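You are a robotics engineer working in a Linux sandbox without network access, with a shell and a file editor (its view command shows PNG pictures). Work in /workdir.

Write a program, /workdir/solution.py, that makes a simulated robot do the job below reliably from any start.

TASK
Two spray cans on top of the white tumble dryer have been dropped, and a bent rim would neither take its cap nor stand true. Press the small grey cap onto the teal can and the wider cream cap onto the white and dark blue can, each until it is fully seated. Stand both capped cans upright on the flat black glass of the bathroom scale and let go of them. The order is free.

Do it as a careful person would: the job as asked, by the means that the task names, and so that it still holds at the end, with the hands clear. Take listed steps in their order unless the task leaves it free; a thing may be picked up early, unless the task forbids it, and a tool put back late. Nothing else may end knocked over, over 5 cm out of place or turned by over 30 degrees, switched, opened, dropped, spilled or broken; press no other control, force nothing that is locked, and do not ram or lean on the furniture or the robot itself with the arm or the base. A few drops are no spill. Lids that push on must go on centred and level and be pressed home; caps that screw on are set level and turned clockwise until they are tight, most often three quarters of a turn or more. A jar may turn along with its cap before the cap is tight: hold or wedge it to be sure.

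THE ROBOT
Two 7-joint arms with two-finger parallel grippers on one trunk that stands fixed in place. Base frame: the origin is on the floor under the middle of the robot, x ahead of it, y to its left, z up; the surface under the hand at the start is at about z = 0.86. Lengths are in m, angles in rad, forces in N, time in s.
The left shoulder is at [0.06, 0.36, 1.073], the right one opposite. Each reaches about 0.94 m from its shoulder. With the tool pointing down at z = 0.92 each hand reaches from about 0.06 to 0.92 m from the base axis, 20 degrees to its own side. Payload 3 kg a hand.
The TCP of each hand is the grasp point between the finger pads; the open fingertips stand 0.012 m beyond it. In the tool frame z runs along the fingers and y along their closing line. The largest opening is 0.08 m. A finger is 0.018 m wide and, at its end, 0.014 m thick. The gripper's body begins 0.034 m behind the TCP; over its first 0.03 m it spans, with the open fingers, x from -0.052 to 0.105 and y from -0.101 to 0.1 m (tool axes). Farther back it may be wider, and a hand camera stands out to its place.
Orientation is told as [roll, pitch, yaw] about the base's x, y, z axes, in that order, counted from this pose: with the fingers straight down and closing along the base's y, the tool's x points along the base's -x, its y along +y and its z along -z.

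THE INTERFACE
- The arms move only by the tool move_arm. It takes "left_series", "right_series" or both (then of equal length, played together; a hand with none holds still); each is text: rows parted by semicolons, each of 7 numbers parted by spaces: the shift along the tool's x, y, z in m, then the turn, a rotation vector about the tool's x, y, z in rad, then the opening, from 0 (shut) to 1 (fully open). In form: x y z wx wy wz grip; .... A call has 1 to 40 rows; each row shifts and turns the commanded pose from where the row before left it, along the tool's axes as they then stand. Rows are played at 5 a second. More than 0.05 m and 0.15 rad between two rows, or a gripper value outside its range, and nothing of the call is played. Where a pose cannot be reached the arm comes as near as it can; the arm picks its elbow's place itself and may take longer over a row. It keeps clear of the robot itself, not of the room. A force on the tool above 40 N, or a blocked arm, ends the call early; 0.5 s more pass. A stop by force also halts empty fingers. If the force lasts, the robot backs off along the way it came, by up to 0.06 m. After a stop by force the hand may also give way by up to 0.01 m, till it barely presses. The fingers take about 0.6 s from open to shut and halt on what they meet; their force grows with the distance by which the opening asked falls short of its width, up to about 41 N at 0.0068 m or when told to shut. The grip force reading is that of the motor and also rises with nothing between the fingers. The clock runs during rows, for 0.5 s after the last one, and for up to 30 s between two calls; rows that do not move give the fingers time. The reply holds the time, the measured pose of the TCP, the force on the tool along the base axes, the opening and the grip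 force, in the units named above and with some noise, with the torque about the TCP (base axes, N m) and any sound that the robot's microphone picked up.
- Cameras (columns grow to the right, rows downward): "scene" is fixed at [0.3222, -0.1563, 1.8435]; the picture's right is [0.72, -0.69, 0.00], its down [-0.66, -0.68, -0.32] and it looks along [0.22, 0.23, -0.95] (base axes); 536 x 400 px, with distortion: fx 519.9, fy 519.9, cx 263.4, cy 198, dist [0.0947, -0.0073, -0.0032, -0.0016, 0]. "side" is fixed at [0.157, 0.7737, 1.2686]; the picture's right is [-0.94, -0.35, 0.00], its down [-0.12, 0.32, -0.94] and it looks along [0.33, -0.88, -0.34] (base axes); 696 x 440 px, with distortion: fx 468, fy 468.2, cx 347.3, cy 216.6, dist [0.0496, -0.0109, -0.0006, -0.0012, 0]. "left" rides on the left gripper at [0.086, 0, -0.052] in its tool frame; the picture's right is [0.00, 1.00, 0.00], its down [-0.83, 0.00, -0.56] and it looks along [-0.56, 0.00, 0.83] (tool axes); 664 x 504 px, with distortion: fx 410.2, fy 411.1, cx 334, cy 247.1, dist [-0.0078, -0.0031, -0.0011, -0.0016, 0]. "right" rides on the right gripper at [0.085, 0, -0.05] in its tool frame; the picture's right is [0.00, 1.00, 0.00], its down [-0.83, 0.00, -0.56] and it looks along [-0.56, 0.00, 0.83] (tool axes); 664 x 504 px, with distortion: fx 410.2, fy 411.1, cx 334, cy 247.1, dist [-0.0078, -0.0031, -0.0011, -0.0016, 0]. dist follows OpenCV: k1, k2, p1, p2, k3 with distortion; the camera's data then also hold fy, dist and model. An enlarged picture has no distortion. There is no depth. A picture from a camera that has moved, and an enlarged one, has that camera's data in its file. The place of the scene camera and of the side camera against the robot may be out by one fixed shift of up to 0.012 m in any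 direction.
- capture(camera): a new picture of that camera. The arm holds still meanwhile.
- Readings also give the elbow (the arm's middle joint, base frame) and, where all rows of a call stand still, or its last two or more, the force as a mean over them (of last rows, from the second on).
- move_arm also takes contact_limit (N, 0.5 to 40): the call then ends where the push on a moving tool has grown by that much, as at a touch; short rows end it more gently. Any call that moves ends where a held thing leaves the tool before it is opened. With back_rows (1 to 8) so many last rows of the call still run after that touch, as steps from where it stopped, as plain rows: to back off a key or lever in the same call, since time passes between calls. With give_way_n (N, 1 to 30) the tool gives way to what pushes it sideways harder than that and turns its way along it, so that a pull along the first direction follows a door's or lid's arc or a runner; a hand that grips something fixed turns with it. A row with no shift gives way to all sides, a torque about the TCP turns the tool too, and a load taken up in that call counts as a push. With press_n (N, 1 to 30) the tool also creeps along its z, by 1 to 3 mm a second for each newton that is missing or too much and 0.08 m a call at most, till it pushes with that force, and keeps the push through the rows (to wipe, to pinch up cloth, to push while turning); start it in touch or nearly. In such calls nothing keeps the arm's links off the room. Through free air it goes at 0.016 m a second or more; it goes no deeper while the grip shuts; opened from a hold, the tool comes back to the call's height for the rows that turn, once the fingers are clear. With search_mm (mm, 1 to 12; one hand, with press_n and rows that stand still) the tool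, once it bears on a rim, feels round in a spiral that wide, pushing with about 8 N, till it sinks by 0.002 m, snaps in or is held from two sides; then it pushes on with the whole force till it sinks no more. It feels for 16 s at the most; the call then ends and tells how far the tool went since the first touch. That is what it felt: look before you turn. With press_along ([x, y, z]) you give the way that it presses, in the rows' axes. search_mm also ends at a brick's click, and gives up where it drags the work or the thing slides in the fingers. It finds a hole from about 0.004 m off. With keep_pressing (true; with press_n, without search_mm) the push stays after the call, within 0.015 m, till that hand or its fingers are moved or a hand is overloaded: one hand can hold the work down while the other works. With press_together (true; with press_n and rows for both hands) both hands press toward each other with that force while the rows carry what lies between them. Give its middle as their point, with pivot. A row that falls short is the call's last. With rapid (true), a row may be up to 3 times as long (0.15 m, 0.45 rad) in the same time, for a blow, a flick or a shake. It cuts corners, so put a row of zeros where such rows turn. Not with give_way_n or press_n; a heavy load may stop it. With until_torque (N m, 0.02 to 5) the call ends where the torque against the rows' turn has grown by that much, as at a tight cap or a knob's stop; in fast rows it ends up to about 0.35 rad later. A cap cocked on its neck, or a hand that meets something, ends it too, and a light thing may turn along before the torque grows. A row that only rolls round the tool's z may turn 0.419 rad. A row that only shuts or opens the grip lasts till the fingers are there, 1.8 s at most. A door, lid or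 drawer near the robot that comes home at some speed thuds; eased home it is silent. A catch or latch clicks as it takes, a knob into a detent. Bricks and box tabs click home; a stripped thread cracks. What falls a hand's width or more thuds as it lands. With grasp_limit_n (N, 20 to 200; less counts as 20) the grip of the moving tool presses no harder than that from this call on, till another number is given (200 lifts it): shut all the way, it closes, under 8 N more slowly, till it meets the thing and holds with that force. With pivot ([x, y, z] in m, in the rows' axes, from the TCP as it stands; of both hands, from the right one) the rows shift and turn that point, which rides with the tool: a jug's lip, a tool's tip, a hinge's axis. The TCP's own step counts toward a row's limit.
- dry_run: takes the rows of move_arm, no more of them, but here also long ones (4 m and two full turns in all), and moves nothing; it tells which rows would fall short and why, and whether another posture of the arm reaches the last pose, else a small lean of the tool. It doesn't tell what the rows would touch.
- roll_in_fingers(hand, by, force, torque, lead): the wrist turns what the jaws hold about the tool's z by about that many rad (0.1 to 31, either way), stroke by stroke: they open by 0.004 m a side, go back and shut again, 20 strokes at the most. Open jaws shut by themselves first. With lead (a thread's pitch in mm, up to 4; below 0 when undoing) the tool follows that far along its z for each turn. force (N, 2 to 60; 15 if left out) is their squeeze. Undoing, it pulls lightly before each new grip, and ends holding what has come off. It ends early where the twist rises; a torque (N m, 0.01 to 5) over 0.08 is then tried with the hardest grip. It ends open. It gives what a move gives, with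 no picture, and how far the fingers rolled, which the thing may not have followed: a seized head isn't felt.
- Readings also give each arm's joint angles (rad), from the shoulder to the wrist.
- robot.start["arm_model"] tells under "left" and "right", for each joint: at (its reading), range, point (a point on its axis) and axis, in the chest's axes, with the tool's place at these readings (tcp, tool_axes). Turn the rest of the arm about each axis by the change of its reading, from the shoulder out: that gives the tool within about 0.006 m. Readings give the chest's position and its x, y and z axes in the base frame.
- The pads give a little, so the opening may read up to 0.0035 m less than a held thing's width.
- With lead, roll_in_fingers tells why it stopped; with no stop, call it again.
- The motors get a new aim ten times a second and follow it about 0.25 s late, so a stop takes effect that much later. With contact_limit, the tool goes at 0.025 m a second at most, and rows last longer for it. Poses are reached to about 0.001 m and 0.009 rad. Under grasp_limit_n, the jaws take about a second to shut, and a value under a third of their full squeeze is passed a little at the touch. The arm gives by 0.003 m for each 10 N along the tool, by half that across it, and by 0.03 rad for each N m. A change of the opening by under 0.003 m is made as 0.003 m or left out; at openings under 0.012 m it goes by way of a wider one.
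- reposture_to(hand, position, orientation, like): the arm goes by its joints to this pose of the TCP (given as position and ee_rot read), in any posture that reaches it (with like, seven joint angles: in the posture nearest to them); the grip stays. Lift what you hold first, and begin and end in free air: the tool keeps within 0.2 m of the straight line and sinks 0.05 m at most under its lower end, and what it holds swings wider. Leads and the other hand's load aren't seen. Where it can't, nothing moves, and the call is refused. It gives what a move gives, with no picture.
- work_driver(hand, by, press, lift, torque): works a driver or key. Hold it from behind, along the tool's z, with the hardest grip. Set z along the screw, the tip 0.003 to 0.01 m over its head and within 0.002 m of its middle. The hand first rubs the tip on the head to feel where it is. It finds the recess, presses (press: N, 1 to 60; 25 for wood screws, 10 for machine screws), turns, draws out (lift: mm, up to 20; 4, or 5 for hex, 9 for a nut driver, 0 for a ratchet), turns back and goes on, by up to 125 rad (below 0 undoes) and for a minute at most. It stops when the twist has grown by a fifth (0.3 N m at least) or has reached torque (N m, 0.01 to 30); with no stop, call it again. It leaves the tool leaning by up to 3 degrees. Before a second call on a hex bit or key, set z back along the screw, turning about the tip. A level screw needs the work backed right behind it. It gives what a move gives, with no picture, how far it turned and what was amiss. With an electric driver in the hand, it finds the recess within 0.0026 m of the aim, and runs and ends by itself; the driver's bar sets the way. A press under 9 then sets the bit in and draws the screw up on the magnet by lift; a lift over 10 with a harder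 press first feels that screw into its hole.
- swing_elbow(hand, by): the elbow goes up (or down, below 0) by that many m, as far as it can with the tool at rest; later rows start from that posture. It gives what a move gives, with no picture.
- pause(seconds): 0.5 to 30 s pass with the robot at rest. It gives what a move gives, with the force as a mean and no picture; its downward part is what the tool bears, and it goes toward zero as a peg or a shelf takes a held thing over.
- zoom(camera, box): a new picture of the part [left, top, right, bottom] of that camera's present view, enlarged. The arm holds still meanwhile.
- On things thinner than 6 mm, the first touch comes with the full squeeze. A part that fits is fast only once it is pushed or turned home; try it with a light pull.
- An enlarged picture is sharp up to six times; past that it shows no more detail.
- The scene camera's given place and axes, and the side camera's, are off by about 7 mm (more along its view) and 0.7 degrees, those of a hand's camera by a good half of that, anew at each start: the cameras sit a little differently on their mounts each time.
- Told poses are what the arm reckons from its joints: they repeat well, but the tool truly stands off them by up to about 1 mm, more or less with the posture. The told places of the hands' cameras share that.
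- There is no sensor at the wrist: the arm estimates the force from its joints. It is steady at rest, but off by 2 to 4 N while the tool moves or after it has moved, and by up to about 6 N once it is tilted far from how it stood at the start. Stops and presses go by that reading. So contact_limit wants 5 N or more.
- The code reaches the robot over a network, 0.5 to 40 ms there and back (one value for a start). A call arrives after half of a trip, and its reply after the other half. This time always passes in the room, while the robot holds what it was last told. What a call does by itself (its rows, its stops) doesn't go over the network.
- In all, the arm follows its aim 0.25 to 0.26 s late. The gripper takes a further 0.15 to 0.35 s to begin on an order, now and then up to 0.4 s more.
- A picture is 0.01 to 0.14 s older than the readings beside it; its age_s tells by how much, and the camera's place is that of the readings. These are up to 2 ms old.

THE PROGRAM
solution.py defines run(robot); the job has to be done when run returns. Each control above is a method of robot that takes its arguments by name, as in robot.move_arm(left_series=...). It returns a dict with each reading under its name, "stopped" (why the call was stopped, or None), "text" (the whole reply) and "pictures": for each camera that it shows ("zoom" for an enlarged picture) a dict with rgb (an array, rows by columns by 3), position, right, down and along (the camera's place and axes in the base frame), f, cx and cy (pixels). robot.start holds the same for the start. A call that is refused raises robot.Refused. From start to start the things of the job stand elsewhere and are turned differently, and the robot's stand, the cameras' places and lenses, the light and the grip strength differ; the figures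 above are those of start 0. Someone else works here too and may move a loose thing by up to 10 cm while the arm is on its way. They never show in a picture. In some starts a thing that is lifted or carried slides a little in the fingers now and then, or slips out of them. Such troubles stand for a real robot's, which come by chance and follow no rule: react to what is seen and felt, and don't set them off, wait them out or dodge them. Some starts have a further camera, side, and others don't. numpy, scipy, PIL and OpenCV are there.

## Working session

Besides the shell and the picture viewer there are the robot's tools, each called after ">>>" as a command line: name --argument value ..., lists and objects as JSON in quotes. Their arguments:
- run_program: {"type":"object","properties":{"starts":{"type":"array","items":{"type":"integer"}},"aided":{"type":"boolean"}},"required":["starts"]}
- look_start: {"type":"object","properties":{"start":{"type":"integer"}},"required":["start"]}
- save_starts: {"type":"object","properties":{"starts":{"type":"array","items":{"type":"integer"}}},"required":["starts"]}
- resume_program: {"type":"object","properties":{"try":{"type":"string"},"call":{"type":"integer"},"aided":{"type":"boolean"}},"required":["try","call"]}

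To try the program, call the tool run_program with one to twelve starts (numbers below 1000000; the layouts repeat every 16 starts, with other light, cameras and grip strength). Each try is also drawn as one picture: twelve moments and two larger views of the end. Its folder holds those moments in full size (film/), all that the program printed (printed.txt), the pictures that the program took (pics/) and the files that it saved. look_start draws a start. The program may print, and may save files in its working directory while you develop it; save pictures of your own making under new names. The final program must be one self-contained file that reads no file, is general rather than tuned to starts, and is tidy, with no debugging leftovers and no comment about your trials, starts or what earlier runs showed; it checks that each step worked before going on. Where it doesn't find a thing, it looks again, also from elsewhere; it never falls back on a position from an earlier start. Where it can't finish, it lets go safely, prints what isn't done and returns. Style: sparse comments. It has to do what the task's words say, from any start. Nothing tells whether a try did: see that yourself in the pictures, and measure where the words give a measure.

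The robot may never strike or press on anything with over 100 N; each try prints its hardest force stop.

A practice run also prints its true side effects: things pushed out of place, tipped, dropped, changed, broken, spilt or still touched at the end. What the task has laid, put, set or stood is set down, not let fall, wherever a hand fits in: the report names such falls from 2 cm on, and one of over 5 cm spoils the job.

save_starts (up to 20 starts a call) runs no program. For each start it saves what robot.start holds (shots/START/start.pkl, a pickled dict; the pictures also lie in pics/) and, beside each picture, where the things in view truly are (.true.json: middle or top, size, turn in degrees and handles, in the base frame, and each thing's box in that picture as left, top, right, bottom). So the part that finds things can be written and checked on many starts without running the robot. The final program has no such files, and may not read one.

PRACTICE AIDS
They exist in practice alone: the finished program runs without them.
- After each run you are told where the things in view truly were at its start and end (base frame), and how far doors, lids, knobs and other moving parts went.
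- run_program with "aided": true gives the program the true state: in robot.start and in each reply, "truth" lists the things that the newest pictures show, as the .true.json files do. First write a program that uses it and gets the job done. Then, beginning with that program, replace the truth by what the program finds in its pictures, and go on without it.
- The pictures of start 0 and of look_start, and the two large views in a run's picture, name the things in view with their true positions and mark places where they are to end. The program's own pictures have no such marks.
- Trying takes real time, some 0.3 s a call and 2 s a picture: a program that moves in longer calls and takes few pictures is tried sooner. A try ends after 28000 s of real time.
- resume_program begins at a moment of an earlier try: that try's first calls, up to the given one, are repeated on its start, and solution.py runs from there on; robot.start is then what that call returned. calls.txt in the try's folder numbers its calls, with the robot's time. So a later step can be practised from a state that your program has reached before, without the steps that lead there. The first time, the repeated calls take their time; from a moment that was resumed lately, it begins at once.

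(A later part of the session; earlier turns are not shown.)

```bash
cd /workdir; cat src/sight.py
```

```text
import cv2
from world import *


# Each thing's rims from the foot up: height, radius, and how plainly the rim shows (-1: never).
RIMS = {
    "teal can": [(0, 0.0267, 1), (0.025, 0.0267, 1), (0.1516, 0.0267, 0), (0.166, 0.0226, 1), (0.172, 0.0178, 1),
                 (0.172, 0.0162, -1), (0.1793, 0.0162, 1), (0.1793, 0.003, -1), (0.184, 0.003, -1),
                 (0.184, 0.0067, 0), (0.1972, 0.0067, 1)],
    "blue can": [(0, 0.0266, 1), (0.16, 0.0266, 1), (0.163, 0.0266, 0), (0.176, 0.0204, 0), (0.1795, 0.016, -1),
                 (0.183, 0.016, 1), (0.183, 0.0129, 1), (0.183, 0.008, -1), (0.193, 0.008, 0.5)],
    "grey cap": [(0, 0.0188, 1), (0.0406, 0.0188, 1)],
    "cream cap": [(0, 0.0278, 1), (0.048, 0.0274, 0), (0.0503, 0.0268, 0.5)],
}
# The least product of edge fit and tint fit at which a thing counts as seen from afar; the least close edge fit.
PLAIN = {"teal can": 0.05, "blue can": 0.025, "cream cap": 0.07, "grey cap": 0.11}
CLOSE_FIT = 0.23


def blur(image, sigma):
    return cv2.GaussianBlur(image, (0, 0), sigma)


def ramp(value, low, high):
    return np.clip((value - low) / (high - low), 0, 1).astype(np.float32)


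class View:
    """One picture, freed of its lens's distortion, with the edges and tints that it shows."""

    def __init__(self, picture):
        self.position = np.array(picture["position"], float)
        self.axes = np.array([picture["right"], picture["down"], picture["along"]], float).T
        self.focal = np.array([picture["f"], picture.get("fy", picture["f"])], float)
        self.centre = np.array([picture["cx"], picture["cy"]], float)
        self.rgb = picture["rgb"].astype(np.float32)
        self.size = self.rgb.shape[1::-1]
        if np.any(picture.get("dist", 0)):
            lens = np.r_[np.c_[np.diag(self.focal), self.centre], [[0, 0, 1]]]
            maps = cv2.initUndistortRectifyMap(lens, np.array(picture["dist"], float), None, lens, self.size, cv2.CV_32FC1)
            self.rgb = cv2.remap(self.rgb, *maps, cv2.INTER_CUBIC, borderMode=cv2.BORDER_REPLICATE).clip(0, 255)
        self.open = self.range = np.full(self.rgb.shape[:2], 9, np.float32)
        self.ridges = {0: self.find_ridges()}
        self.smooth = blur(self.rgb, 1.0) + 10
        self.light = np.log(self.smooth.mean(2) / np.percentile(self.smooth.mean(2), 85)).astype(np.float32)
        self.white = ramp(self.light, -1.3, -0.6)
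        self.likeness = {}

    def find_ridges(self):
        """Sharp edges as vectors of twice their angle, of much the same length whatever the contrast."""
        red, green, blue = cv2.split(self.rgb)
        colour = blur(cv2.merge([(red + green + blue) / 3, 1.2 * (red - green), 1.2 * (green - blue)]), 1.0)
        gx, gy = cv2.Sobel(colour, -1, 1, 0, scale=1 / 8), cv2.Sobel(colour, -1, 0, 1, scale=1 / 8)
        xx, yy, xy = (gx * gx).sum(2), (gy * gy).sum(2), (gx * gy).sum(2)
        size = np.sqrt(xx + yy)
        around = blur(size, 3)
        weight = np.maximum(size - around, 0) / (around + 0.5) / (xx + yy + 1e-6)
        return cv2.merge([weight * (yy - xx), -2 * weight * xy])

    def balance(self, points):
        """Rates each pixel's likeness to each thing, by its tint against the white top that holds the points."""
        pixels = self.project(points)
        pixels = pixels[self.sees(points, pixels)]
        if len(pixels) < 150:
            return
        tint = -np.diff(np.log(self.smooth), axis=2)
        light = self.light - np.percentile(self.sample(self.light, pixels), 70)
        terms = np.c_[np.ones(len(pixels)), self.sample(light.astype(np.float32), pixels)]
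        tints = self.sample(tint, pixels)
        cast = np.array([np.median(tints, 0), (0, 0)])
        for _ in range(6):
            weight = (terms[:, 1] > -1) / (1 + (np.linalg.norm(tints - terms @ cast, axis=1) / 0.02) ** 2)
            cast = np.linalg.solve(terms.T * weight @ terms + np.diag([1e-6, 0.002 * weight.sum()]), terms.T * weight @ tints)
        red, yellow = np.moveaxis(tint - cast[0] - light.clip(-1, 0.3)[..., None] * cast[1], 2, 0)
        pale = ramp(np.hypot(red, yellow), 0.25, 0.17)
        self.likeness = {
            "teal can": ramp(-red, 0.2, 0.4) * ramp(yellow - 0.6 * red, 0, 0.12),
            "blue can": ramp(-yellow, 0.2, 0.45) * ramp(-red, 0.1, 0.25),
            "cream cap": pale * ramp(yellow - red, 0.01, 0.04) * ramp(yellow, 0.015, 0.05) * ramp(light, -1.1, -0.7),
            "grey cap": pale * ramp(-red - yellow, 0.025, 0.07) * ramp(light, -1.0, -0.7),
            "grey on black": pale * ramp(light, -1.4, -1.1) * ramp(light, -0.1, -0.3)}

    def project(self, points):
        local = (points - self.position) @ self.axes
        return local[..., :2] / np.maximum(local[..., 2:], 1e-3) * self.focal + self.centre

    def sample(self, image, pixels):
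        flat = pixels.astype(np.float32).reshape(-1, 2).clip(-9, 9999)
        padded = np.zeros((-(-len(flat) // 1000) * 1000, 2), np.float32)
        padded[:len(flat)] = flat
        values = cv2.remap(image, padded.reshape(-1, 1000, 2), None, cv2.INTER_LINEAR)
        return values.reshape(len(padded), -1)[:len(flat)].reshape(pixels.shape[:-1] + image.shape[2:])

    def distance(self, points):
        return (points - self.position) @ self.axes[:, 2]

    def behind(self, solids):
        """The range of sight that the robot and these solids (each as its corners) leave."""
        sight = self.open.copy()
        for solid in sorted(solids, key=lambda solid: -self.distance(solid).mean()):
            solid = solid[self.distance(solid) > 0.01]
            if len(solid) > 2:
                hull = cv2.convexHull(self.project(solid).clip(-5000, 5000).astype(np.int32))
                cv2.fillConvexPoly(sight, hull, float(self.distance(solid).mean()))
        return np.minimum(sight, self.open)

    def sees(self, points, pixels):
        return self.sample(self.range, pixels) > np.maximum(self.distance(points), 0.01)

    def read(self, image, points):
        pixels = self.project(points)
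        return self.sample(image, pixels), self.sees(points, pixels)

    def match(self, points, tangents, slack):
        """How well an edge runs through each point, give or take the slack, and whether it is in sight."""
        pixels = self.project(points)
        way = unit(self.project(points + 1e-4 * tangents) - pixels)
        width = slack * self.focal[0] / max(0.05, self.distance(points).mean())
        level = 0 if width < 0.8 else round(2 * np.log2(width)) + 1
        if level not in self.ridges:
            sigma = 2 ** ((level - 1) / 2)
            self.ridges[level] = blur(self.ridges[0], sigma) * np.float32(np.hypot(1, sigma / 1.2))
        ridge = self.sample(self.ridges[level], pixels)
        fit = ridge[..., 0] * (way[..., 0] ** 2 - way[..., 1] ** 2) + ridge[..., 1] * 2 * way[..., 0] * way[..., 1]
        return np.tanh(fit), self.sees(points, pixels)


def lines(ends, count):
    """Points and tangents along line segments."""
    ends = np.array(ends, float)
    first, run = ends[..., :1, :], ends[..., 1:, :] - ends[..., :1, :]
    points = first + run * ((np.arange(count) + 0.5) / count)[:, None]
    shape = (*ends.shape[:-3], -1, 3)
    return points.reshape(shape), np.broadcast_to(unit(run), points.shape).reshape(shape)


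def grid(*spans):
    """All combinations of offsets, each given as (reach, step)."""
    axes = [np.arange(-round(reach / step), round(reach / step) + 1) * step for reach, step in spans]
    return np.stack(np.meshgrid(*axes, indexing="ij"), -1).reshape(-1, len(spans))


def search(score, start, *stages):
    """Coarse to fine search; each stage is a list of (reach, step), the first step setting the slack."""
    best = np.array(start, float)
    for spans in stages:
        trials = best + grid(*spans)
        scores = np.concatenate([score(trials[k:k + 1500], 0.6 * spans[0][1]) for k in range(0, len(trials), 1500)])
        best = trials[np.argmax(scores)]
    return best, scores.max()


def pooled(samples, weights=1):
    """The mean of (values, in sight) pairs; what is out of sight counts a little against it."""
    total = sum((value * seen * weights).sum(-1) for value, seen in samples)
    count = sum((0.85 * seen * weights + 0.15 * weights).sum(-1) for _, seen in samples)
    return total / (count + 1e-9)


def agreement(views, points, tangents, slack, weights=1):
    return pooled([view.match(points, tangents, slack) for view in views], weights)


def shade(views, points):
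    return pooled([view.read(view.white, points) for view in views])


# The edges of one open finger that its hand's camera sees, in the tool frame.
FINGER_EDGES = np.array([
    [(0.009, 0.053, 0.01), (0.009, 0.039, 0.01)], [(0.009, 0.0492, 0.009), (0.009, 0.0492, -0.004)],
    [(0.009, 0.0541, 0.009), (0.009, 0.0541, -0.004)], [(0.009, 0.0482, -0.005), (-0.009, 0.0482, -0.005)],
    [(-0.009, 0.048, -0.0049), (-0.009, 0.041, -0.0049)], [(-0.009, 0.0401, -0.004), (-0.009, 0.0401, 0.001)]])


def find_mount(picture, position, axes):
    """How a hand's camera truly sits on the tool, from a picture of the open fingers."""
    view = View(picture)
    place, look = view.position, view.axes = (view.position - position) @ axes, axes.T @ view.axes
    points, tangents = lines(np.r_[FINGER_EDGES, FINGER_EDGES * (1, -1, 1)], 8)

    def score(trials, slack):
        rays = points - place - trials[:, None, :3] @ look.T
        return agreement([view], place + rays - np.cross(trials[:, None, 3:] * look[:, 2], rays), tangents, slack)

    best, quality = search(score, np.zeros(4), [(0.0108, 0.0012)] * 2 + [(0.02, 0.002), (0, 1)],
                           [(0.002, 0.0005)] * 3 + [(0.016, 0.008)], [(0.0006, 0.00015)] * 3 + [(0.006, 0.002)])
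    return (place + look @ best[:3], turn(best[3] * look[:, 2]) @ look) if quality > 0.3 else (place, look)


def outline(shape, foot, axis, eye, count=24):
    """The rims and side lines of a round thing as an eye sees them: points, tangents and weights."""
    height, radius, rim = np.array(shape).T
    foot, axis = np.broadcast_arrays(foot, axis)
    level = ((eye - foot) * axis).sum(-1, keepdims=True)
    toward = eye - foot - level * axis
    away = np.linalg.norm(toward, axis=-1, keepdims=True) + 1e-9
    frame = np.stack([toward / away, np.cross(axis, toward / away), axis], -2)
    rise, fall = np.diff(np.r_[0, height, height[-1]]), -np.diff(np.r_[0, radius, 0])
    # Band k, the one below rim k, faces the eye where the cosine of the way round exceeds its limit.
    limit = (np.r_[radius, 0] * rise - fall * (level - np.r_[height, height[-1]])) / (away * rise + 1e-9)
    k, angle = [a.ravel() for a in np.meshgrid(np.flatnonzero(rim >= 0), (np.arange(count) + 0.5) * 2 * np.pi / count)]
    cos, sin = np.cos(angle), np.sin(angle)
    points = [np.c_[radius[k] * cos, radius[k] * sin, height[k]] + 0 * level[..., None]]
    tangents = [np.c_[-sin, cos, 0 * cos] + 0 * level[..., None]]
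    below, above = cos > limit[..., k], cos > limit[..., k + 1]
    weights = [radius[k] * 2 * np.pi / count * np.where(below & above, rim[k], below | above)]
    steps = max(2, count // 4)
    k, share, side = [a.ravel() for a in np.meshgrid(np.flatnonzero(rise > 0.003), (np.arange(steps) + 0.5) / steps, (-1, 1))]
    cos = limit[..., k].clip(-1, 1)
    sin, out = side * np.sqrt(1 - cos ** 2), radius[k] + share * fall[k]
    points.append(np.stack([out * cos, out * sin, height[k] - share * rise[k] + 0 * cos], -1))
    tangents.append(unit(np.stack([-fall[k] * cos, -fall[k] * sin, rise[k] + 0 * cos], -1)))
    ray = unit(np.concatenate([away, 0 * away, level], -1)[..., None, :] - points[-1])
    weights.append(np.minimum(rise[k], 0.06) / steps * (sin != 0) * np.linalg.norm(np.cross(ray, tangents[-1]), axis=-1))
    points, tangents, weights = np.concatenate(points, -2), np.concatenate(tangents, -2), np.concatenate(weights, -1)
    ray = np.concatenate([away, 0 * away, level], -1)[..., None, :] - points
    nearest = -(points * ray)[..., :2].sum(-1, keepdims=True) / (ray[..., :2] ** 2).sum(-1, keepdims=True)
    bands = np.flatnonzero(rise > 0)
    low, high = [(height[k] - points[..., 2:]) / (ray[..., 2:] + 1e-9) for k in (bands - 1, bands)]
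    share = np.clip(nearest, np.minimum(low, high), np.maximum(low, high))
    passing = np.hypot(points[..., :1] + share * ray[..., :1], points[..., 1:2] + share * ray[..., 1:2])
    hidden = ((share > 1e-4) & (passing < np.minimum(radius[bands - 1], radius[bands]) - 0.0003)).any(-1)
    return foot[..., None, :] + points @ frame, tangents @ frame, weights * ~hidden


def rings(place, radius, low, high):
    across = unit(np.cross(place.axis, (0.6, 0.1, 0.8)))
    angle = np.arange(20)[:, None] * np.pi / 10
    ring = radius * (np.cos(angle) * across + np.sin(angle) * np.cross(place.axis, across))
    return np.r_[place.at(low) + ring, place.at(high) + ring]


def solids_of(world, name, place):
    solids = []
    for radius, length in world.solids(name):
        marks = np.linspace(0, length, int(length / 0.07) + 2)
        solids += [rings(place, radius + 0.001, low, high) for low, high in zip(marks, marks[1:])]
    return solids


def finger_solids(position, axes, gap):
    tip = [(x, y, z) for x in (-0.011, 0.011) for y, z in ((-0.003, 0.012), (0.016, 0.012), (-0.003, -0.007), (0.017, -0.007))]
    root = [(x, y, z) for x in (-0.012, 0.012) for y, z in ((0.006, -0.004), (0.018, -0.004), (0.012, -0.036), (0.034, -0.036))]
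    return [position + ((np.array(part) + (0, gap / 2, 0)) * (1, side, 1)) @ axes.T for part in (tip, root) for side in (-1, 1)]


def rectangle(half):
    """Points and tangents along the edge of a level rectangle about the origin."""
    corners = np.array([(1, 1, 0), (-1, 1, 0), (-1, -1, 0), (1, -1, 0)]) * (*np.broadcast_to(half, 2), 0)
    return lines(np.stack([corners, np.roll(corners, -1, 0)], 1), 12)


def laid(trials, height, points, tangents):
    """The points and tangents, turned and shifted by each trial's (x, y, yaw)."""
    axes = turn(-trials[:, 2:] * UP)
    return np.c_[trials[:, :2], np.full(len(trials), height)][:, None] + points @ axes, tangents @ axes


def find_slab(views, half, height, dark, spans):
    """A level rectangle that is dark on white, or else white; and how well its edges show."""
    edge, along = rectangle(half)
    inner = np.r_[edge[1::3] * 0.85, edge[1::6] * 0.4]

    def score(trials, slack):
        inside, outside = [shade(views, laid(trials, height, points, along[:1])[0]) for points in (inner, edge[1::3] * 1.17)]
        fit = agreement(views, *laid(trials, height, edge[::2], along[::2]), slack)
        return fit + (outside - inside if dark else inside)

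    best, _ = search(score, (0.6, 0.1, 0), spans)
    best, quality = search(lambda trials, slack: agreement(views, *laid(trials, height, edge, along), slack),
                           best, [(0.024, 0.006)] * 2 + [(0.12, 0.02)])
    return Slab((*best[:2], height), best[2]), quality


def find_scale(views):
    return find_slab(views, SCALE_HALF, DRYER_HEIGHT + SCALE_HEIGHT, True, [(0.32, 0.02), (0.5, 0.02), (0.78, 0.13)])


def square_up(views, pivots, world):
    """Fits the dryer, the scale and each camera's turn about its pivot to all views at once."""
    slabs, edges = (world.dryer, world.scale), (rectangle(DRYER_HALF), rectangle(SCALE_HALF))

    def score(trials, slack):
        parts = [laid(trials[:, 3 * k:3 * k + 3], slabs[k].top[2], *edges[k]) for k in (0, 1)]
        points, tangents = [np.concatenate(part, 1) for part in zip(*parts)]
        total = -(trials[:, 6:] ** 2 * np.tile((150, 600), len(views))).sum(1)
        for k, (view, pivot) in enumerate(zip(views, pivots)):
            twist = trials[:, 6 + 2 * k:8 + 2 * k] @ view.axes[:, :2].T
            facing = (np.cross(tangents, UP) * (view.position - points)).sum(-1)
            total += agreement([view], points - np.cross(twist[:, None], points - pivot), tangents, slack, facing < 0.15)
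        return total

    start = np.r_[world.dryer.top[:2], world.dryer.yaw, world.scale.top[:2], world.scale.yaw, np.zeros(2 * len(views))]
    best, _ = refine(score, start, [0.006, 0.006, 0.01] * 2 + [0.005] * 2 * len(views), np.geomspace(0.01, 0.002, 24))
    world.dryer, world.scale = [Slab((*best[3 * k:3 * k + 2], slabs[k].top[2]), best[3 * k + 2]) for k in (0, 1)]
    return [turn(view.axes[:, :2] @ twist) for view, twist in zip(views, best[6:].reshape(-1, 2))]


def refine(score, start, spread, slacks):
    """Searches many linked quantities at once, by drawing trials round the best ones so far."""
    random = np.random.default_rng(0)
    best, root = np.array(start, float), np.diag(spread)
    for slack in slacks:
        steps = random.normal(size=(300, len(best))) @ root
        steps = steps[np.argsort(-score(best + steps, slack))[:30]]
        best += steps.mean(0)
        root = np.linalg.cholesky(0.8 * steps.T @ steps / 30 + 0.2 * root.T @ root).T
    return best, score(best[None], slacks[-1])[0]


def shape_of(world, name):
    if name not in world.capped:
        return RIMS[name]
    return [rim for rim in RIMS[name] if rim[0] < SEAT[name]] + [(SEAT[name] + h, r, w) for h, r, w in RIMS[CAP_OF[name]]]


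def resting(world, name, trials, stance):
    """Feet and axes of a thing that stands (1), lies (0) or is upside down (-1) at each (x, y, heading)."""
    axis = stance * UP + (stance == 0) * heading(trials[:, 2])
    middle = trials * (1, 1, 0)
    middle[:, 2] = world.base(name, middle) + (world.height(name) / 2 if stance else radius_of(name))
    return middle - axis * world.height(name) / 2, axis


def edge_fit(views, shape, feet, axes, slack, count=24):
    """How well the outline shows at each place, in the views taken together."""
    total = whole = 1e-9
    for view in views:
        points, tangents, weights = outline(shape, feet, axes, view.position, count)
        fit, seen = view.match(points, tangents, slack)
        total, whole = total + (fit * seen * weights).sum(-1), whole + ((0.85 * seen + 0.15) * weights).sum(-1)
    return total / whole


def tint_fit(views, world, name, feet, axes):
    """How far the side that faces each view has the thing's colour."""
    heights = {"teal can": (0.04, 0.075, 0.11, 0.14), "blue can": (0.005, 0.005, 0.08, 0.14, 0.152)}.get(
        name, np.array([0.25, 0.55, 0.85]) * height_of(name))
    height, angle = [a.reshape(-1, 1) for a in np.meshgrid(heights, (-0.6, 0, 0.6))]
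    samples = []
    for view in views:
        side = unit(np.cross(axes, view.position - feet))[:, None]
        points = feet[:, None] + height * axes[:, None] + 0.8 * radius_of(name) * (
            np.sin(angle) * side + np.cos(angle) * np.cross(side, axes[:, None]))
        value, seen = view.read(view.likeness[name], points)
        if name == "grey cap":
            value = np.where(world.off_scale(feet)[:, None] < 0, view.read(view.likeness["grey on black"], points)[0], value)
        samples.append((value, seen))
    return pooled(samples)


def hunt(views, world, name, stance):
    """The likeliest place of a thing on the whole dryer."""
    step = 0.006 if stance else 0.012
    trials = grid((DRYER_HALF[0], step), (DRYER_HALF[1], step), (0, 1)) @ world.dryer.axes.T + world.dryer.top * (1, 1, 0)
    trials = np.concatenate([trials + turned * UP for turned in np.arange(1 if stance else 24) * np.pi / 12])
    feet, axes = resting(world, name, trials, stance)
    tint = tint_fit(views, world, name, feet, axes) * (world.things_distance(feet + 0.02 * axes, (name,)) > 0.01)
    likely = np.argsort(-tint)[:2500 if name in CAN_OF else 500]
    score = edge_fit(views, shape_of(world, name), feet[likely], axes[likely], 0.6 * step, 12) + 0.25 * tint[likely]
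    return Place(feet[likely[np.argmax(score)]], axes[likely[np.argmax(score)]])


def fit_near(views, world, name, place, stages, lowest=0):
    """The best place of a resting thing near the given one, judged by its part above that height."""
    stance = 0 if place.lying else np.sign(place.axis[2])
    shape, height = shape_of(world, name), world.height(name)
    if lowest:
        shape = [(lowest, shape[0][1], -1)] + [rim for rim in shape if rim[0] > lowest]
    best, fit = search(lambda trials, slack: edge_fit(views, shape, *resting(world, name, trials, stance), slack),
                       (*place.at(height / 2)[:2], np.arctan2(place.axis[1], place.axis[0])),
                       *[[(reach, step)] * 2 + [(3 * reach / height * place.lying, 3 * step / height)] for reach, step in stages])
    feet, axes = resting(world, name, best[None], stance)
    return Place(feet[0], axes[0]), fit


def spot(views, world, name, place):
    """A thing's place near the given one, and how plainly its outline and colour show there (1: just enough)."""
    place, fit = fit_near(views, world, name, place, [(0.009, 0.003)])
    return place, fit * tint_fit(views, world, name, place.foot[None], place.axis[None])[0] / PLAIN[name]


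def openness(view, name, end):
    """How much brighter a cap's rim is than what lies inside it: an open end shows its shaded wall."""
    rim, inside = [view.read(view.light, rings(end, radius_of(name) - inset, 0, 0)) for inset in (0.0014, 0.0045)]
    return np.median(rim[0] - inside[0]) if (rim[1] & inside[1]).mean() > 0.7 else None


def study(view, world, name, middle):
    """How a cap rests near that point, how well that fits, and how squarely one of its ends is seen."""
    height = height_of(name)
    guesses = [Place(middle - axis * height / 2, axis) for axis in (UP, heading(0), heading(np.pi / 2))]
    place, fit = max((fit_near([view], world, name, guess, [(0.015, 0.0025), (0.0024, 0.0008)]) for guess in guesses),
                     key=lambda found: found[1])
    if (view.position - place.foot) @ place.axis < 0:
        place = Place(place.at(height), -place.axis)
    end = Place(place.at(RIMS[name][-1][0]), place.axis)
    hollow = openness(view, name, end)
    if hollow is None:
        return place, fit, 0
    facing = unit(view.position - end.foot) @ end.axis
    return Place(place.at(height), -place.axis) if hollow > 0.04 and facing > 0.2 else place, fit, facing


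def fit_held(view, world, hold, position, axes, gap):
    """Where a thing sits in the fingers: it may have slid along or across its axis, or swung. Caps squeeze oval."""
    cap, shape = hold.name in CAN_OF, shape_of(world, hold.name)
    view, across = copy.copy(view), np.cross((0, 1, 0), hold.axis)
    oval = np.array([1, min(1, gap / 2 / shape[0][1]) if cap else 1, 1])
    view.position, view.axes = (view.position - position) @ axes / oval, oval[:, None] * axes.T @ view.axes

    def posed(trials):
        swing = turn(trials[:, 2:3] * (0, 1, 0) + trials[:, 3:] * across)
        foot = hold.foot + trials[:, :1] * hold.axis + trials[:, 1:2] * across
        return (swing @ foot[..., None])[..., 0], swing @ hold.axis

    def score(trials, slack):
        doubt = np.tanh(np.abs(trials) / (0.004, 0.001, 0.03, 0.03)) @ ((0.03, 0.12, 0.1, 0) if cap else [0.03] * 4)
        return edge_fit([view], shape, *posed(trials), slack) - doubt

    if cap:
        stages = ([(0.018, 0.001), (0.012, 0.001), (0.2, 0.1), (0, 1)],
                  [(0.001, 0.00025), (0.001, 0.0005), (0.075, 0.025), (0, 1)])
    else:
        stages = ([(0.021, 0.0015), (0, 1), (0.28, 0.04), (0.07, 0.035)],
                  [(0.0015, 0.00075), (0.002, 0.001), (0.03, 0.015), (0.03, 0.015)])
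    best, quality = search(score, (-0.009 if cap else -0.015, 0, 0, 0), *stages)
    foot, axis = posed(best[None])
    return hold._replace(foot=foot[0], axis=axis[0]), quality
```

```bash
cd /workdir; cat src/eyes.py src/job.py
```

```text
from body import *
from sight import *

BALL = unit(np.delete(grid((1, 1), (1, 1), (1, 1)), 13, 0))
DISPLAY = np.array([(0.084, -0.036, 0), (0.118, -0.036, 0), (0.118, 0.036, 0), (0.084, 0.036, 0)])


class Eyes:
    """Keeps the world up to date from the pictures of the two hand cameras."""

    def __init__(self, robot, body, arms, world):
        self.robot, self.body, self.arms, self.world = robot, body, arms, world
        self.mounts, self.doubted, self.alarms = {}, set(), 0

    def capture(self, hand):
        return self.robot.capture(camera=hand)["pictures"][hand]

    def view(self, hand, picture):
        """The picture as seen from the camera's true place, with what the fingers and the other arm hide."""
        body, other = self.body, HANDS[hand == "right"]
        view, (position, axes) = View(picture), body.measured(hand)
        view.position, view.axes = position + axes @ self.mounts[hand][0], axes @ self.mounts[hand][1]
        solids = finger_solids(position, axes, body.gap(hand))
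        (position, axes), tool = body.measured(other), np.r_[hand_balls(), finger_balls(body.gap(other))]
        centres = np.r_[self.arms[other].balls(body.joints(other)[None])[0], position + tool[:, :3] @ axes.T]
        solids += [centre + radius * BALL for centre, radius in zip(centres, np.r_[self.arms[other].radius, tool[:, 3]])]
        view.open = view.range = view.behind(solids)
        return view

    def cover(self, views, name=None):
        """Lets all things but that one hide what is behind them."""
        places, body = dict(self.world.places), self.body
        if body.hold:
            places[body.hold.name] = held_place(body.hold, *body.measured(body.hand))
        solids = [solid for other, place in places.items() if other != name for solid in solids_of(self.world, other, place)]
        for view in views:
            view.range = view.behind(solids)

    def tinted(self, views):
        """Those of the views that show enough of the white top to judge colours."""
        world = self.world
        top = world.dryer.top + grid((0.27, 0.012), (0.28, 0.012), (0, 1)) @ world.dryer.axes.T
        self.cover(views)
        for view in views:
            view.balance(top[world.off_scale(top) > 0.02])
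            display = view.project(world.scale.top + DISPLAY @ world.scale.axes.T).clip(-5000, 5000)
            for image in view.likeness.values():
                cv2.fillConvexPoly(image, display.astype(np.int32), 0)
        return [view for view in views if view.likeness]

    def find_room(self, pictures):
        """Finds the scale and the dryer, and by them and the open fingers how the cameras truly sit."""
        world, tools = self.world, [self.body.measured(hand) for hand in HANDS]
        self.mounts = {hand: find_mount(picture, *tool) for hand, picture, tool in zip(HANDS, pictures, tools)}
        views = [self.view(hand, picture) for hand, picture in zip(HANDS, pictures)]
        scale, dark = find_scale(views)
        for view in views:
            view.range = view.behind([scale.top + rectangle(SCALE_HALF + 0.01)[0] @ scale.axes.T])
        dryer, white = find_slab(views, DRYER_HALF, DRYER_HEIGHT, False, [(0.24, 0.02), (0.3, 0.02), (0.3, 0.06)])
        if min(dark, white) < CLOSE_FIT:
            return False
        world.dryer, world.scale = dryer, scale
        self.cover(views)
        twists = square_up(views, [position for position, _ in tools], world)
        for hand, picture, tool, view, twist in zip(HANDS, pictures, tools, views, twists):
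            right, down, along = (twist @ view.axes).T
            place = tool[0] + twist @ (view.position - tool[0])
            self.mounts[hand] = find_mount(dict(picture, position=place, right=right, down=down, along=along), *tool)
        middle = np.r_[DISPLAY * (0.2, 0.6, 0) + (0.08, 0, 0), DISPLAY * (0.2, 0.2, 0) + (0.08, 0, 0)]
        sides = [Slab(world.scale.top, world.scale.yaw + k * np.pi / 2) for k in range(4)]
        world.scale = max(sides, key=lambda side: min(shade([view], side.top + middle @ side.axes.T) for view in views))
        return True

    def scale_moved(self, views):
        world, (edge, along) = self.world, rectangle(SCALE_HALF)
        self.cover(views)
        there = np.r_[world.scale.top[:2], world.scale.yaw] + grid((0.008, 0.004), (0.008, 0.004), (0, 1))
        old = agreement(views, *laid(there, world.scale.top[2], edge, along), 0.003).max()
        if old > 0.33:
            return False
        scale, fit = find_scale(views)
        if fit < max(old + 0.08, CLOSE_FIT):
            return False
        turned = (scale.yaw - world.scale.yaw + np.pi / 4) % (np.pi / 2) - np.pi / 4
        moved = np.linalg.norm(scale.top - world.scale.top) + SCALE_HALF * abs(turned) > 0.015
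        if moved:
            world.scale = Slab(scale.top, world.scale.yaw + turned)
        return moved

    def sought(self, views, name):
        """Where the views show a thing (at its known place, if they can), or None."""
        world = self.world
        self.cover(views, name)
        if name in world.places:
            place, plain = spot(views, world, name, world.places[name])
            if plain > 1:
                return place
        guesses = [hunt(views, world, name, stance) for stance in (1, 0)]
        if name in self.doubted and CAN_OF.get(name) in world.places:
            guesses.append(world.places[CAN_OF[name]])
        place, plain = max((spot(views, world, name, guess) for guess in guesses),
                           key=lambda found: found[1] * (0.7 if found[0].lying else 1))
        return place if plain > 1 else None

    def enlarged(self, hand, view, middle):
        """An enlarged view of the surroundings of a point, or None where the given view does not show it."""
        pixel, half = view.project(middle), np.array([0.06, 0.046]) * view.focal / view.distance(middle)
        if not view.sees(middle, pixel):
            return None
        box = np.clip(np.r_[pixel - half, pixel + half], 0, np.tile(view.size, 2) - 1)
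        return self.view(hand, self.robot.zoom(camera=hand, box=box.astype(int).tolist())["pictures"]["zoom"])

    def studied(self, views, name, place):
        """A cap's place from enlarged views, which tell its open end from its top; None where they don't."""
        middle = place.at(height_of(name) / 2)
        self.cover(views, name)
        close = [view for view in (self.enlarged(*pair, middle) for pair in zip(HANDS, views)) if view]
        self.cover(close, name)
        found = [study(view, self.world, name, middle) for view in close]
        found = [(fit * min(facing, 0.5), place) for place, fit, facing in found if fit > CLOSE_FIT and facing > 0.2]
        return max(found, key=lambda pair: pair[0])[1] if found else None

    def survey(self, names):
        """Looks for these things with both cameras; gives the names of those that were not seen."""
        world, pictures = self.world, [self.capture(hand) for hand in HANDS]
        if world.dryer is None and not self.find_room(pictures):
            return names
        views = [self.view(hand, picture) for hand, picture in zip(HANDS, pictures)]
        self.scale_moved(views)
        tinted, missing = self.tinted(views), []
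        for name in names:
            place = self.sought(tinted, name) if tinted else None
            if place and name in CAN_OF and (name in self.doubted or not place.upright):
                place = self.studied(views, name, place)
            if place:
                world.places[name] = place
            else:
                missing.append(name)
        return missing

    def check(self, hand, name=None):
        """Looks from close by: measures that thing's place, and raises Trouble if anything is not where it was."""
        world = self.world
        views = [self.view(camera, self.capture(camera)) for camera in sorted(HANDS, key=lambda camera: camera != hand)]
        if name:
            self.cover(views, name)
            lowest = 0.13 * (name in CAP_OF and world.places[name].upright)
            place, fit = fit_near(views[:1], world, name, world.places[name],
                                  [(0.02, 0.002), (0.0018, 0.0006), (0.0004, 0.0002)], lowest)
            if fit < CLOSE_FIT:
                self.doubted.add(name)
                raise Trouble(f"the {name} is not where it was")
            world.places[name] = place
            self.doubted.discard(name)
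        tinted = self.tinted(views)
        if self.alarms < 4 and tinted:
            moved = ["scale"] if self.scale_moved(views) else []
            for other, known in list(world.places.items()):
                place = self.sought(tinted, other) if other != name else None
                if place and np.linalg.norm((place.foot - known.foot)[:2]) > 0.015:
                    world.places[other] = place
                    moved.append(other)
            if moved:
                self.alarms += 1
                raise Trouble(f"the {moved[0]} has moved")
        return views[0]

    def held(self, view=None):
        """How the held thing now sits in the fingers, or None where that cannot be made out."""
        body = self.body
        view = view or self.view(body.hand, self.capture(body.hand))
        self.cover([view], body.hold.name)
        hold, fit = fit_held(view, self.world, body.hold, *body.measured(body.hand), body.gap(body.hand))
        return hold if fit > 0.15 else None

    def cap_gap(self, view, can):
        """How far above its seat the cap on a standing can is seen; infinite where no cap shows."""
        place = self.world.places[can]
        self.cover([view], can)
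        best, fit = search(lambda trials, slack: edge_fit([view], RIMS[CAP_OF[can]], place.at(SEAT[can]) + trials[:, ::-1], UP, slack),
                           (0.005, 0, 0), [(0.008, 0.0005)] + [(0.001, 0.0005)] * 2)
        return best[0] if fit > CLOSE_FIT else np.inf
from body import *
from eyes import *

CAMERA = np.array([0.086, 0, -0.052])
CAMERA_SLANT = 0.594
LOOKOUTS = [("right", (0.42, -0.1, 1.28, 0.3, -0.1)), ("left", (0.42, 0.3, 1.28, -0.3, -0.1)),
            ("right", (0.45, -0.25, 1.25, 1.4, 0)), ("left", (0.55, 0.45, 1.25, -1.5, 0.1))]
# Where a cap that lands on its can's collar is tried next: (way round, distance).
SEARCH = [(0, 0)] + [(k * np.pi / 3 + 150 * reach, reach) for reach in (0.0018, 0.0035) for k in range(6)]


def viewpoint(pose, target, below, most):
    """The pose, moved along its heading till the hand's camera has the target that far below its middle."""
    ahead, offset = heading(pose[3]), target - pose[:3] - tool_axes(pose) @ CAMERA
    shift = offset @ ahead + offset[2] * np.tan(np.clip(CAMERA_SLANT + pose[4] + below, -1.1, 1.1))
    return shifted(pose, np.clip(shift, -most, most) * ahead)


def pose_for(hold, goal, near):
    """The pose close to the given one that brings the held thing to the goal."""
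    ahead = heading(near[3])
    lean = np.arctan2(-hold.axis[0], -hold.axis[2]) - np.arctan2(goal.axis @ ahead, goal.axis[2])
    pose = np.r_[0, 0, 0, near[3], (lean + np.pi) % (2 * np.pi) - np.pi]
    return shifted(pose, goal.foot - tool_axes(pose) @ hold.foot)


class Job:
    """Caps both cans and stands them on the scale, with one hand at work at a time."""

    def __init__(self, robot):
        self.robot, self.world = robot, World()
        self.planner, self.body = Planner(robot.start), Body(robot)
        self.eyes = Eyes(robot, self.body, self.planner.arms, self.world)
        self.step, self.setbacks, self.pressed = None, 0, set()

    def way(self, goals, **outline):
        """The corners of a clear path to the first of the goals that has one, or None."""
        body, planner = self.body, self.planner
        state = self.world, body.hand, body.joints(body.hand)
        for goal in goals:
            if body.hold:
                way = planner.carry(*state, body.hold, body.pose[body.hand], goal)
            else:
                way = planner.travel(*state, body.pose[body.hand], goal, **outline)
            if way:
                return way[0]
        return None

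    def travel(self, goals, **outline):
        way = self.way(goals, **outline)
        if way is None:
            raise Trouble("no clear path")
        self.body.move(self.body.hand, way[1:], 0.025 if self.body.hold else 0.035)

    def clear(self, corners, **outline):
        body = self.body
        path = [body.pose[body.hand], *corners]
        return self.planner.route(self.world, body.hand, body.joints(body.hand), [path], count=12, **outline)

    def rise(self, height, pace=0.015):
        self.body.move(self.body.hand, [shifted(self.body.pose[self.body.hand], height * UP)], pace, trust=1)

    def park(self):
        body, hand = self.body, self.body.hand
        if hand:
            pose, park = body.pose[hand], self.planner.park[hand]
            way = self.way([park])
            if way is None:
                way = [pose, shifted(pose, max(0, DRYER_HEIGHT + 0.28 - pose[2]) * UP), self.planner.hub[hand], park]
            body.move(hand, way[1:], 0.025 if body.hold else 0.035)
            body.hand = hand if body.hold else None

    def look_over(self):
        """With both arms parked, finds everything afresh; what does not show is sought from elsewhere."""
        world, body = self.world, self.body
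        missing = self.eyes.survey([name for name in SHAPES if CAN_OF.get(name) not in world.capped
                                    and not (body.hold and body.hold.name == name)])
        for hand, pose in LOOKOUTS:
            if missing:
                body.move(hand, [np.array(pose)])
                missing = self.eyes.survey(missing)
                body.move(hand, [self.planner.park[hand]])
        for name in self.eyes.doubted.intersection(missing):
            world.places.pop(name, None)

    def begin(self):
        for hand in HANDS:
            pose, park = self.body.pose[hand], self.planner.park[hand]
            self.body.opening[hand] = 0.08
            self.body.move(hand, [np.r_[min(pose[0], 0.42), pose[1], max(pose[2], 1.22), pose[3:]], park], 0.04)

    def holds(self, name):
        width = 2 * radius_of(CAP_OF[name] if name in self.world.capped else name)
        return -0.009 < self.body.gap(self.body.hand) - width < 0.003

    def held(self):
        return held_place(self.body.hold, *self.body.measured(self.body.hand))

    def take(self, step):
        world, body, hand, name = self.world, self.body, step.hand, step.name
        hold, opening = hold_of(world, name, step.grip), opening_for(name)
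        hover = shifted(step.pick, 0.06 * UP)
        high = shifted(step.pick, max(0, DRYER_HEIGHT + 0.235 - step.pick[2]) * UP)
        body.opening[hand] = 0.08
        if min(high[2], body.pose[hand][2]) > hover[2] + 0.05:
            self.travel([high, shifted(high, -0.04 * UP), hover], opening=opening)
            self.eyes.check(hand)
        self.travel([viewpoint(hover, step.pick[:3], 0.1, 0.03), hover], opening=opening)
        self.eyes.check(hand, name)
        place, pick = world.places[name], step.pick.copy()
        if place.lying:
            pick[3] += (np.arctan2(place.axis[1], place.axis[0]) - pick[3] + np.pi / 2) % np.pi - np.pi / 2
        pick = pose_for(hold, place, pick)
        if not self.clear([shifted(pick, 0.05 * UP), pick], opening=opening, skip=(name, *world.under(name, place))):
            raise Trouble(f"no room to take the {name}")
        body.opening[hand] = opening
        body.move(hand, [shifted(pick, 0.05 * UP), shifted(pick, 0.036 * UP)], 0.015)
        self.eyes.doubted.add(name)
        if body.feel(hand, pick, 0.005, 8):
            raise Trouble(f"touched something on the way down to the {name}")
        body.fingers(hand, 0)
        if not self.holds(name):
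            raise Trouble(f"the fingers missed the {name}")
        self.eyes.doubted.discard(name)
        position, axes = body.measured(hand)
        body.hold = Hold(name, (place.foot - position) @ axes * (1, 0, 1), hold.axis)
        del world.places[name]
        if not world.under(name, place):
            self.rise(CARRY_GAP, 0.005)

    def let_go(self):
        body = self.body
        body.fingers(body.hand, opening_for(body.hold.name))
        body.hold = None
        self.rise(0.055)

    def set_down(self):
        world, body, hand, name = self.world, self.body, self.body.hand, self.body.hold.name
        if 0.8 < self.held().axis[2] < 0.996:
            body.move(hand, [pose_for(body.hold, Place(self.held().at(0.006)), body.pose[hand])], 0.005)
        place = self.held()
        lowest = min(place.foot[2], place.at(world.height(name))[2]) - place.lying * radius_of(name)
        drop = lowest - world.floor(place.foot)
        touched = drop > 0.025 and body.feel(hand, shifted(body.pose[hand], (0.02 - drop) * UP), 0.005)
        if not touched and not body.feel(hand, shifted(body.pose[hand], -0.055 * UP), 0.0015, 5):
            raise Trouble(f"the {name} did not come to rest")
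        world.places[name] = self.held()
        self.let_go()

    def slid(self):
        """Looks whether the held thing has slid in the fingers, and if so follows it; gives how far it sank."""
        body, before = self.body, self.held()
        hold = self.eyes.held()
        if hold and (abs((hold.foot - body.hold.foot) @ hold.axis) > 0.0035 or hold.axis @ body.hold.axis < 0.998):
            body.hold = hold
        return before.foot[2] - self.held().foot[2]

    def shift(self, step):
        """Carries the held thing to its goal, a can in short stages just above the tops, and sets it down."""
        world, body, hand, name = self.world, self.body, step.hand, step.name
        sunk = self.slid()
        way = self.way([shifted(pose_for(body.hold, step.goal, step.put), CARRY_GAP * UP)])
        if way is None:
            raise Trouble(f"no clear path with the {name}")
        if name in CAP_OF:
            lift = 0
            for stage in np.array_split(resample(way, 60), int(path_length(way).sum() / 0.07) + 1):
                if sunk + lift > 0.006 and self.may_stand():
                    raise Trouble(f"the {name} slid in the fingers")
                body.move(hand, stage + (0, 0, lift, 0, 0), 0.014)
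                lift += self.slid()
        else:
            body.move(hand, way[1:], 0.025)
            self.slid()
        self.eyes.check(hand)
        self.set_down()
        self.eyes.check(hand, name)

    def may_stand(self):
        name, place = self.body.hold.name, self.held()
        return place.upright and place.foot[2] < DRYER_HEIGHT + 0.07 and self.world.bears(name, place.foot)

    def approach(self, step, can):
        """Measures the can and the held cap in one picture, and brings the cap just above the nozzle."""
        world, body, hand = self.world, self.body, step.hand
        hover = hover_for(world, step)
        self.travel([viewpoint(hover, world.places[can].at(SEAT[can]), -0.1, most) for most in (0.1, 0.05, 0)])
        body.hold = self.eyes.held(self.eyes.check(hand, can)) or body.hold
        seat = pose_for(body.hold, Place(world.places[can].at(SEAT[can])), step.put)
        above = shifted(seat, (height_of(can) - SEAT[can] + 0.012) * UP)
        if not self.clear([above, seat], hold=body.hold, skip=(can,)):
            raise Trouble(f"no room over the {can}")
        body.move(hand, [above], 0.015)
        body.move(hand, [shifted(seat, 0.018 * UP)], 0.008, trust=0.6)

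    def lower(self, step, can):
        """Lowers the cap till it bears on its seat; where it lands on the collar, it is tried a little aside."""
        body, hand, goal = self.body, step.hand, Place(self.world.places[can].at(SEAT[can]))
        for angle, reach in SEARCH:
            aim = shifted(pose_for(body.hold, goal, step.put), reach * heading(step.put[3] + angle))
            if reach:
                body.move(hand, [np.r_[body.pose[hand][:2], aim[2] + 0.014, aim[3:]], shifted(aim, 0.014 * UP)], 0.005)
            if not body.feel(hand, shifted(aim, -0.004 * UP)) and not body.feel(hand, shifted(aim, -0.02 * UP)):
                self.eyes.doubted.add(can)
                raise Trouble(f"the {step.name} did not meet the {can}")
            if self.held().foot[2] > goal.foot[2] + 0.004:
                self.slid()
            if self.held().foot[2] < goal.foot[2] + 0.004:
                return
        raise Trouble(f"the {step.name} does not go on")

    def cap(self, step):
        world, body, hand, can = self.world, self.body, step.hand, CAN_OF[step.name]
        if np.linalg.norm(self.held().foot - world.places[can].at(SEAT[can])) > 0.015:
            self.approach(step, can)
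        body.heard = ""
        self.lower(step, can)
        for force in (14, 22, 30):
            if "snap" not in body.heard:
                body.press(hand, force)
        if "snap" not in body.heard:
            body.feel(hand, shifted(body.pose[hand], -0.008 * UP), 0.0005, 12)
        snapped, place = "snap" in body.heard, self.held()
        if snapped:
            world.capped.add(can)
        else:
            world.places[step.name] = place
        self.let_go()
        view = self.eyes.check(hand, can)
        if not snapped and can in self.pressed and abs(self.eyes.cap_gap(view, can)) < 0.0025:
            world.capped.add(can)
            del world.places[step.name]
        elif not snapped:
            self.pressed.add(can)
            raise Trouble(f"the {step.name} did not snap home")

    def advance(self):
        """Does the next step; tells whether there was one."""
        world, body, planner = self.world, self.body, self.planner
        if world.dryer is None:
            return False
        if body.hold:
            step = planner.onward(world, self.step, body.hold, body.joints(body.hand), body.pose[body.hand], self.setbacks > 1)
        else:
            step = planner.next_step(world, {hand: body.joints(hand) for hand in HANDS}, body.pose)
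        if step is None:
            return False
        if step.hand != body.hand:
            self.park()
        self.step, body.hand = step, step.hand
        if not body.hold:
            self.setbacks = 0
            self.take(step)
        if world.under(step.name, step.goal):
            self.cap(step)
        else:
            self.shift(step)
        self.step = None
        return True

    def recover(self):
        """Gets the working hand out of whatever went wrong, and looks where everything is."""
        world, body, hand = self.world, self.body, self.body.hand
        body.wait(1)
        if body.hold and not self.holds(body.hold.name):
            name, below = body.hold.name, self.held().foot * (1, 1, 0)
            world.places[name] = Place(below + world.floor(below) * UP)
            self.eyes.doubted.add(name)
            body.hold = None
        if body.hold and body.hold.name in CAP_OF:
            self.slid()
            if not self.may_stand():
                return
            self.set_down()
        if hand and not body.hold and body.opening[hand] == 0 and body.gap(hand) > 0.004:
            body.fingers(hand, min(0.08, body.gap(hand) + 0.02))
        if hand and body.pose[hand][2] < DRYER_HEIGHT + 0.23:
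            body.glide(hand, [shifted(body.pose[hand], 0.05 * UP)], 0.015)
        if hand and not body.hold:
            body.opening[hand] = 0.08
        self.park()
        self.look_over()

    def work(self):
        self.begin()
        unsure = True
        for _ in range(40):
            try:
                if unsure:
                    self.recover()
                idle = not self.advance()
                if idle and unsure:
                    break
                unsure = idle
            except (Trouble, self.robot.Refused) as trouble:
                print("Setback:", trouble)
                self.planner.failed += [self.step] if self.step else []
                self.setbacks, unsure = self.setbacks + 1, True
        self.finish()

    def finish(self):
        world, body = self.world, self.body
        if body.hold and world.bears(body.hold.name, self.held().foot):
            self.set_down()
        self.park()
        for can, cap in CAP_OF.items():
            if can not in world.capped:
                print(f"Not done: the {cap} is not on the {can}.")
            if can not in world.places or not world.on_glass(can):
                print(f"Not done: the {can} does not stand on the scale.")


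def run(robot):
    Job(robot).work()
```

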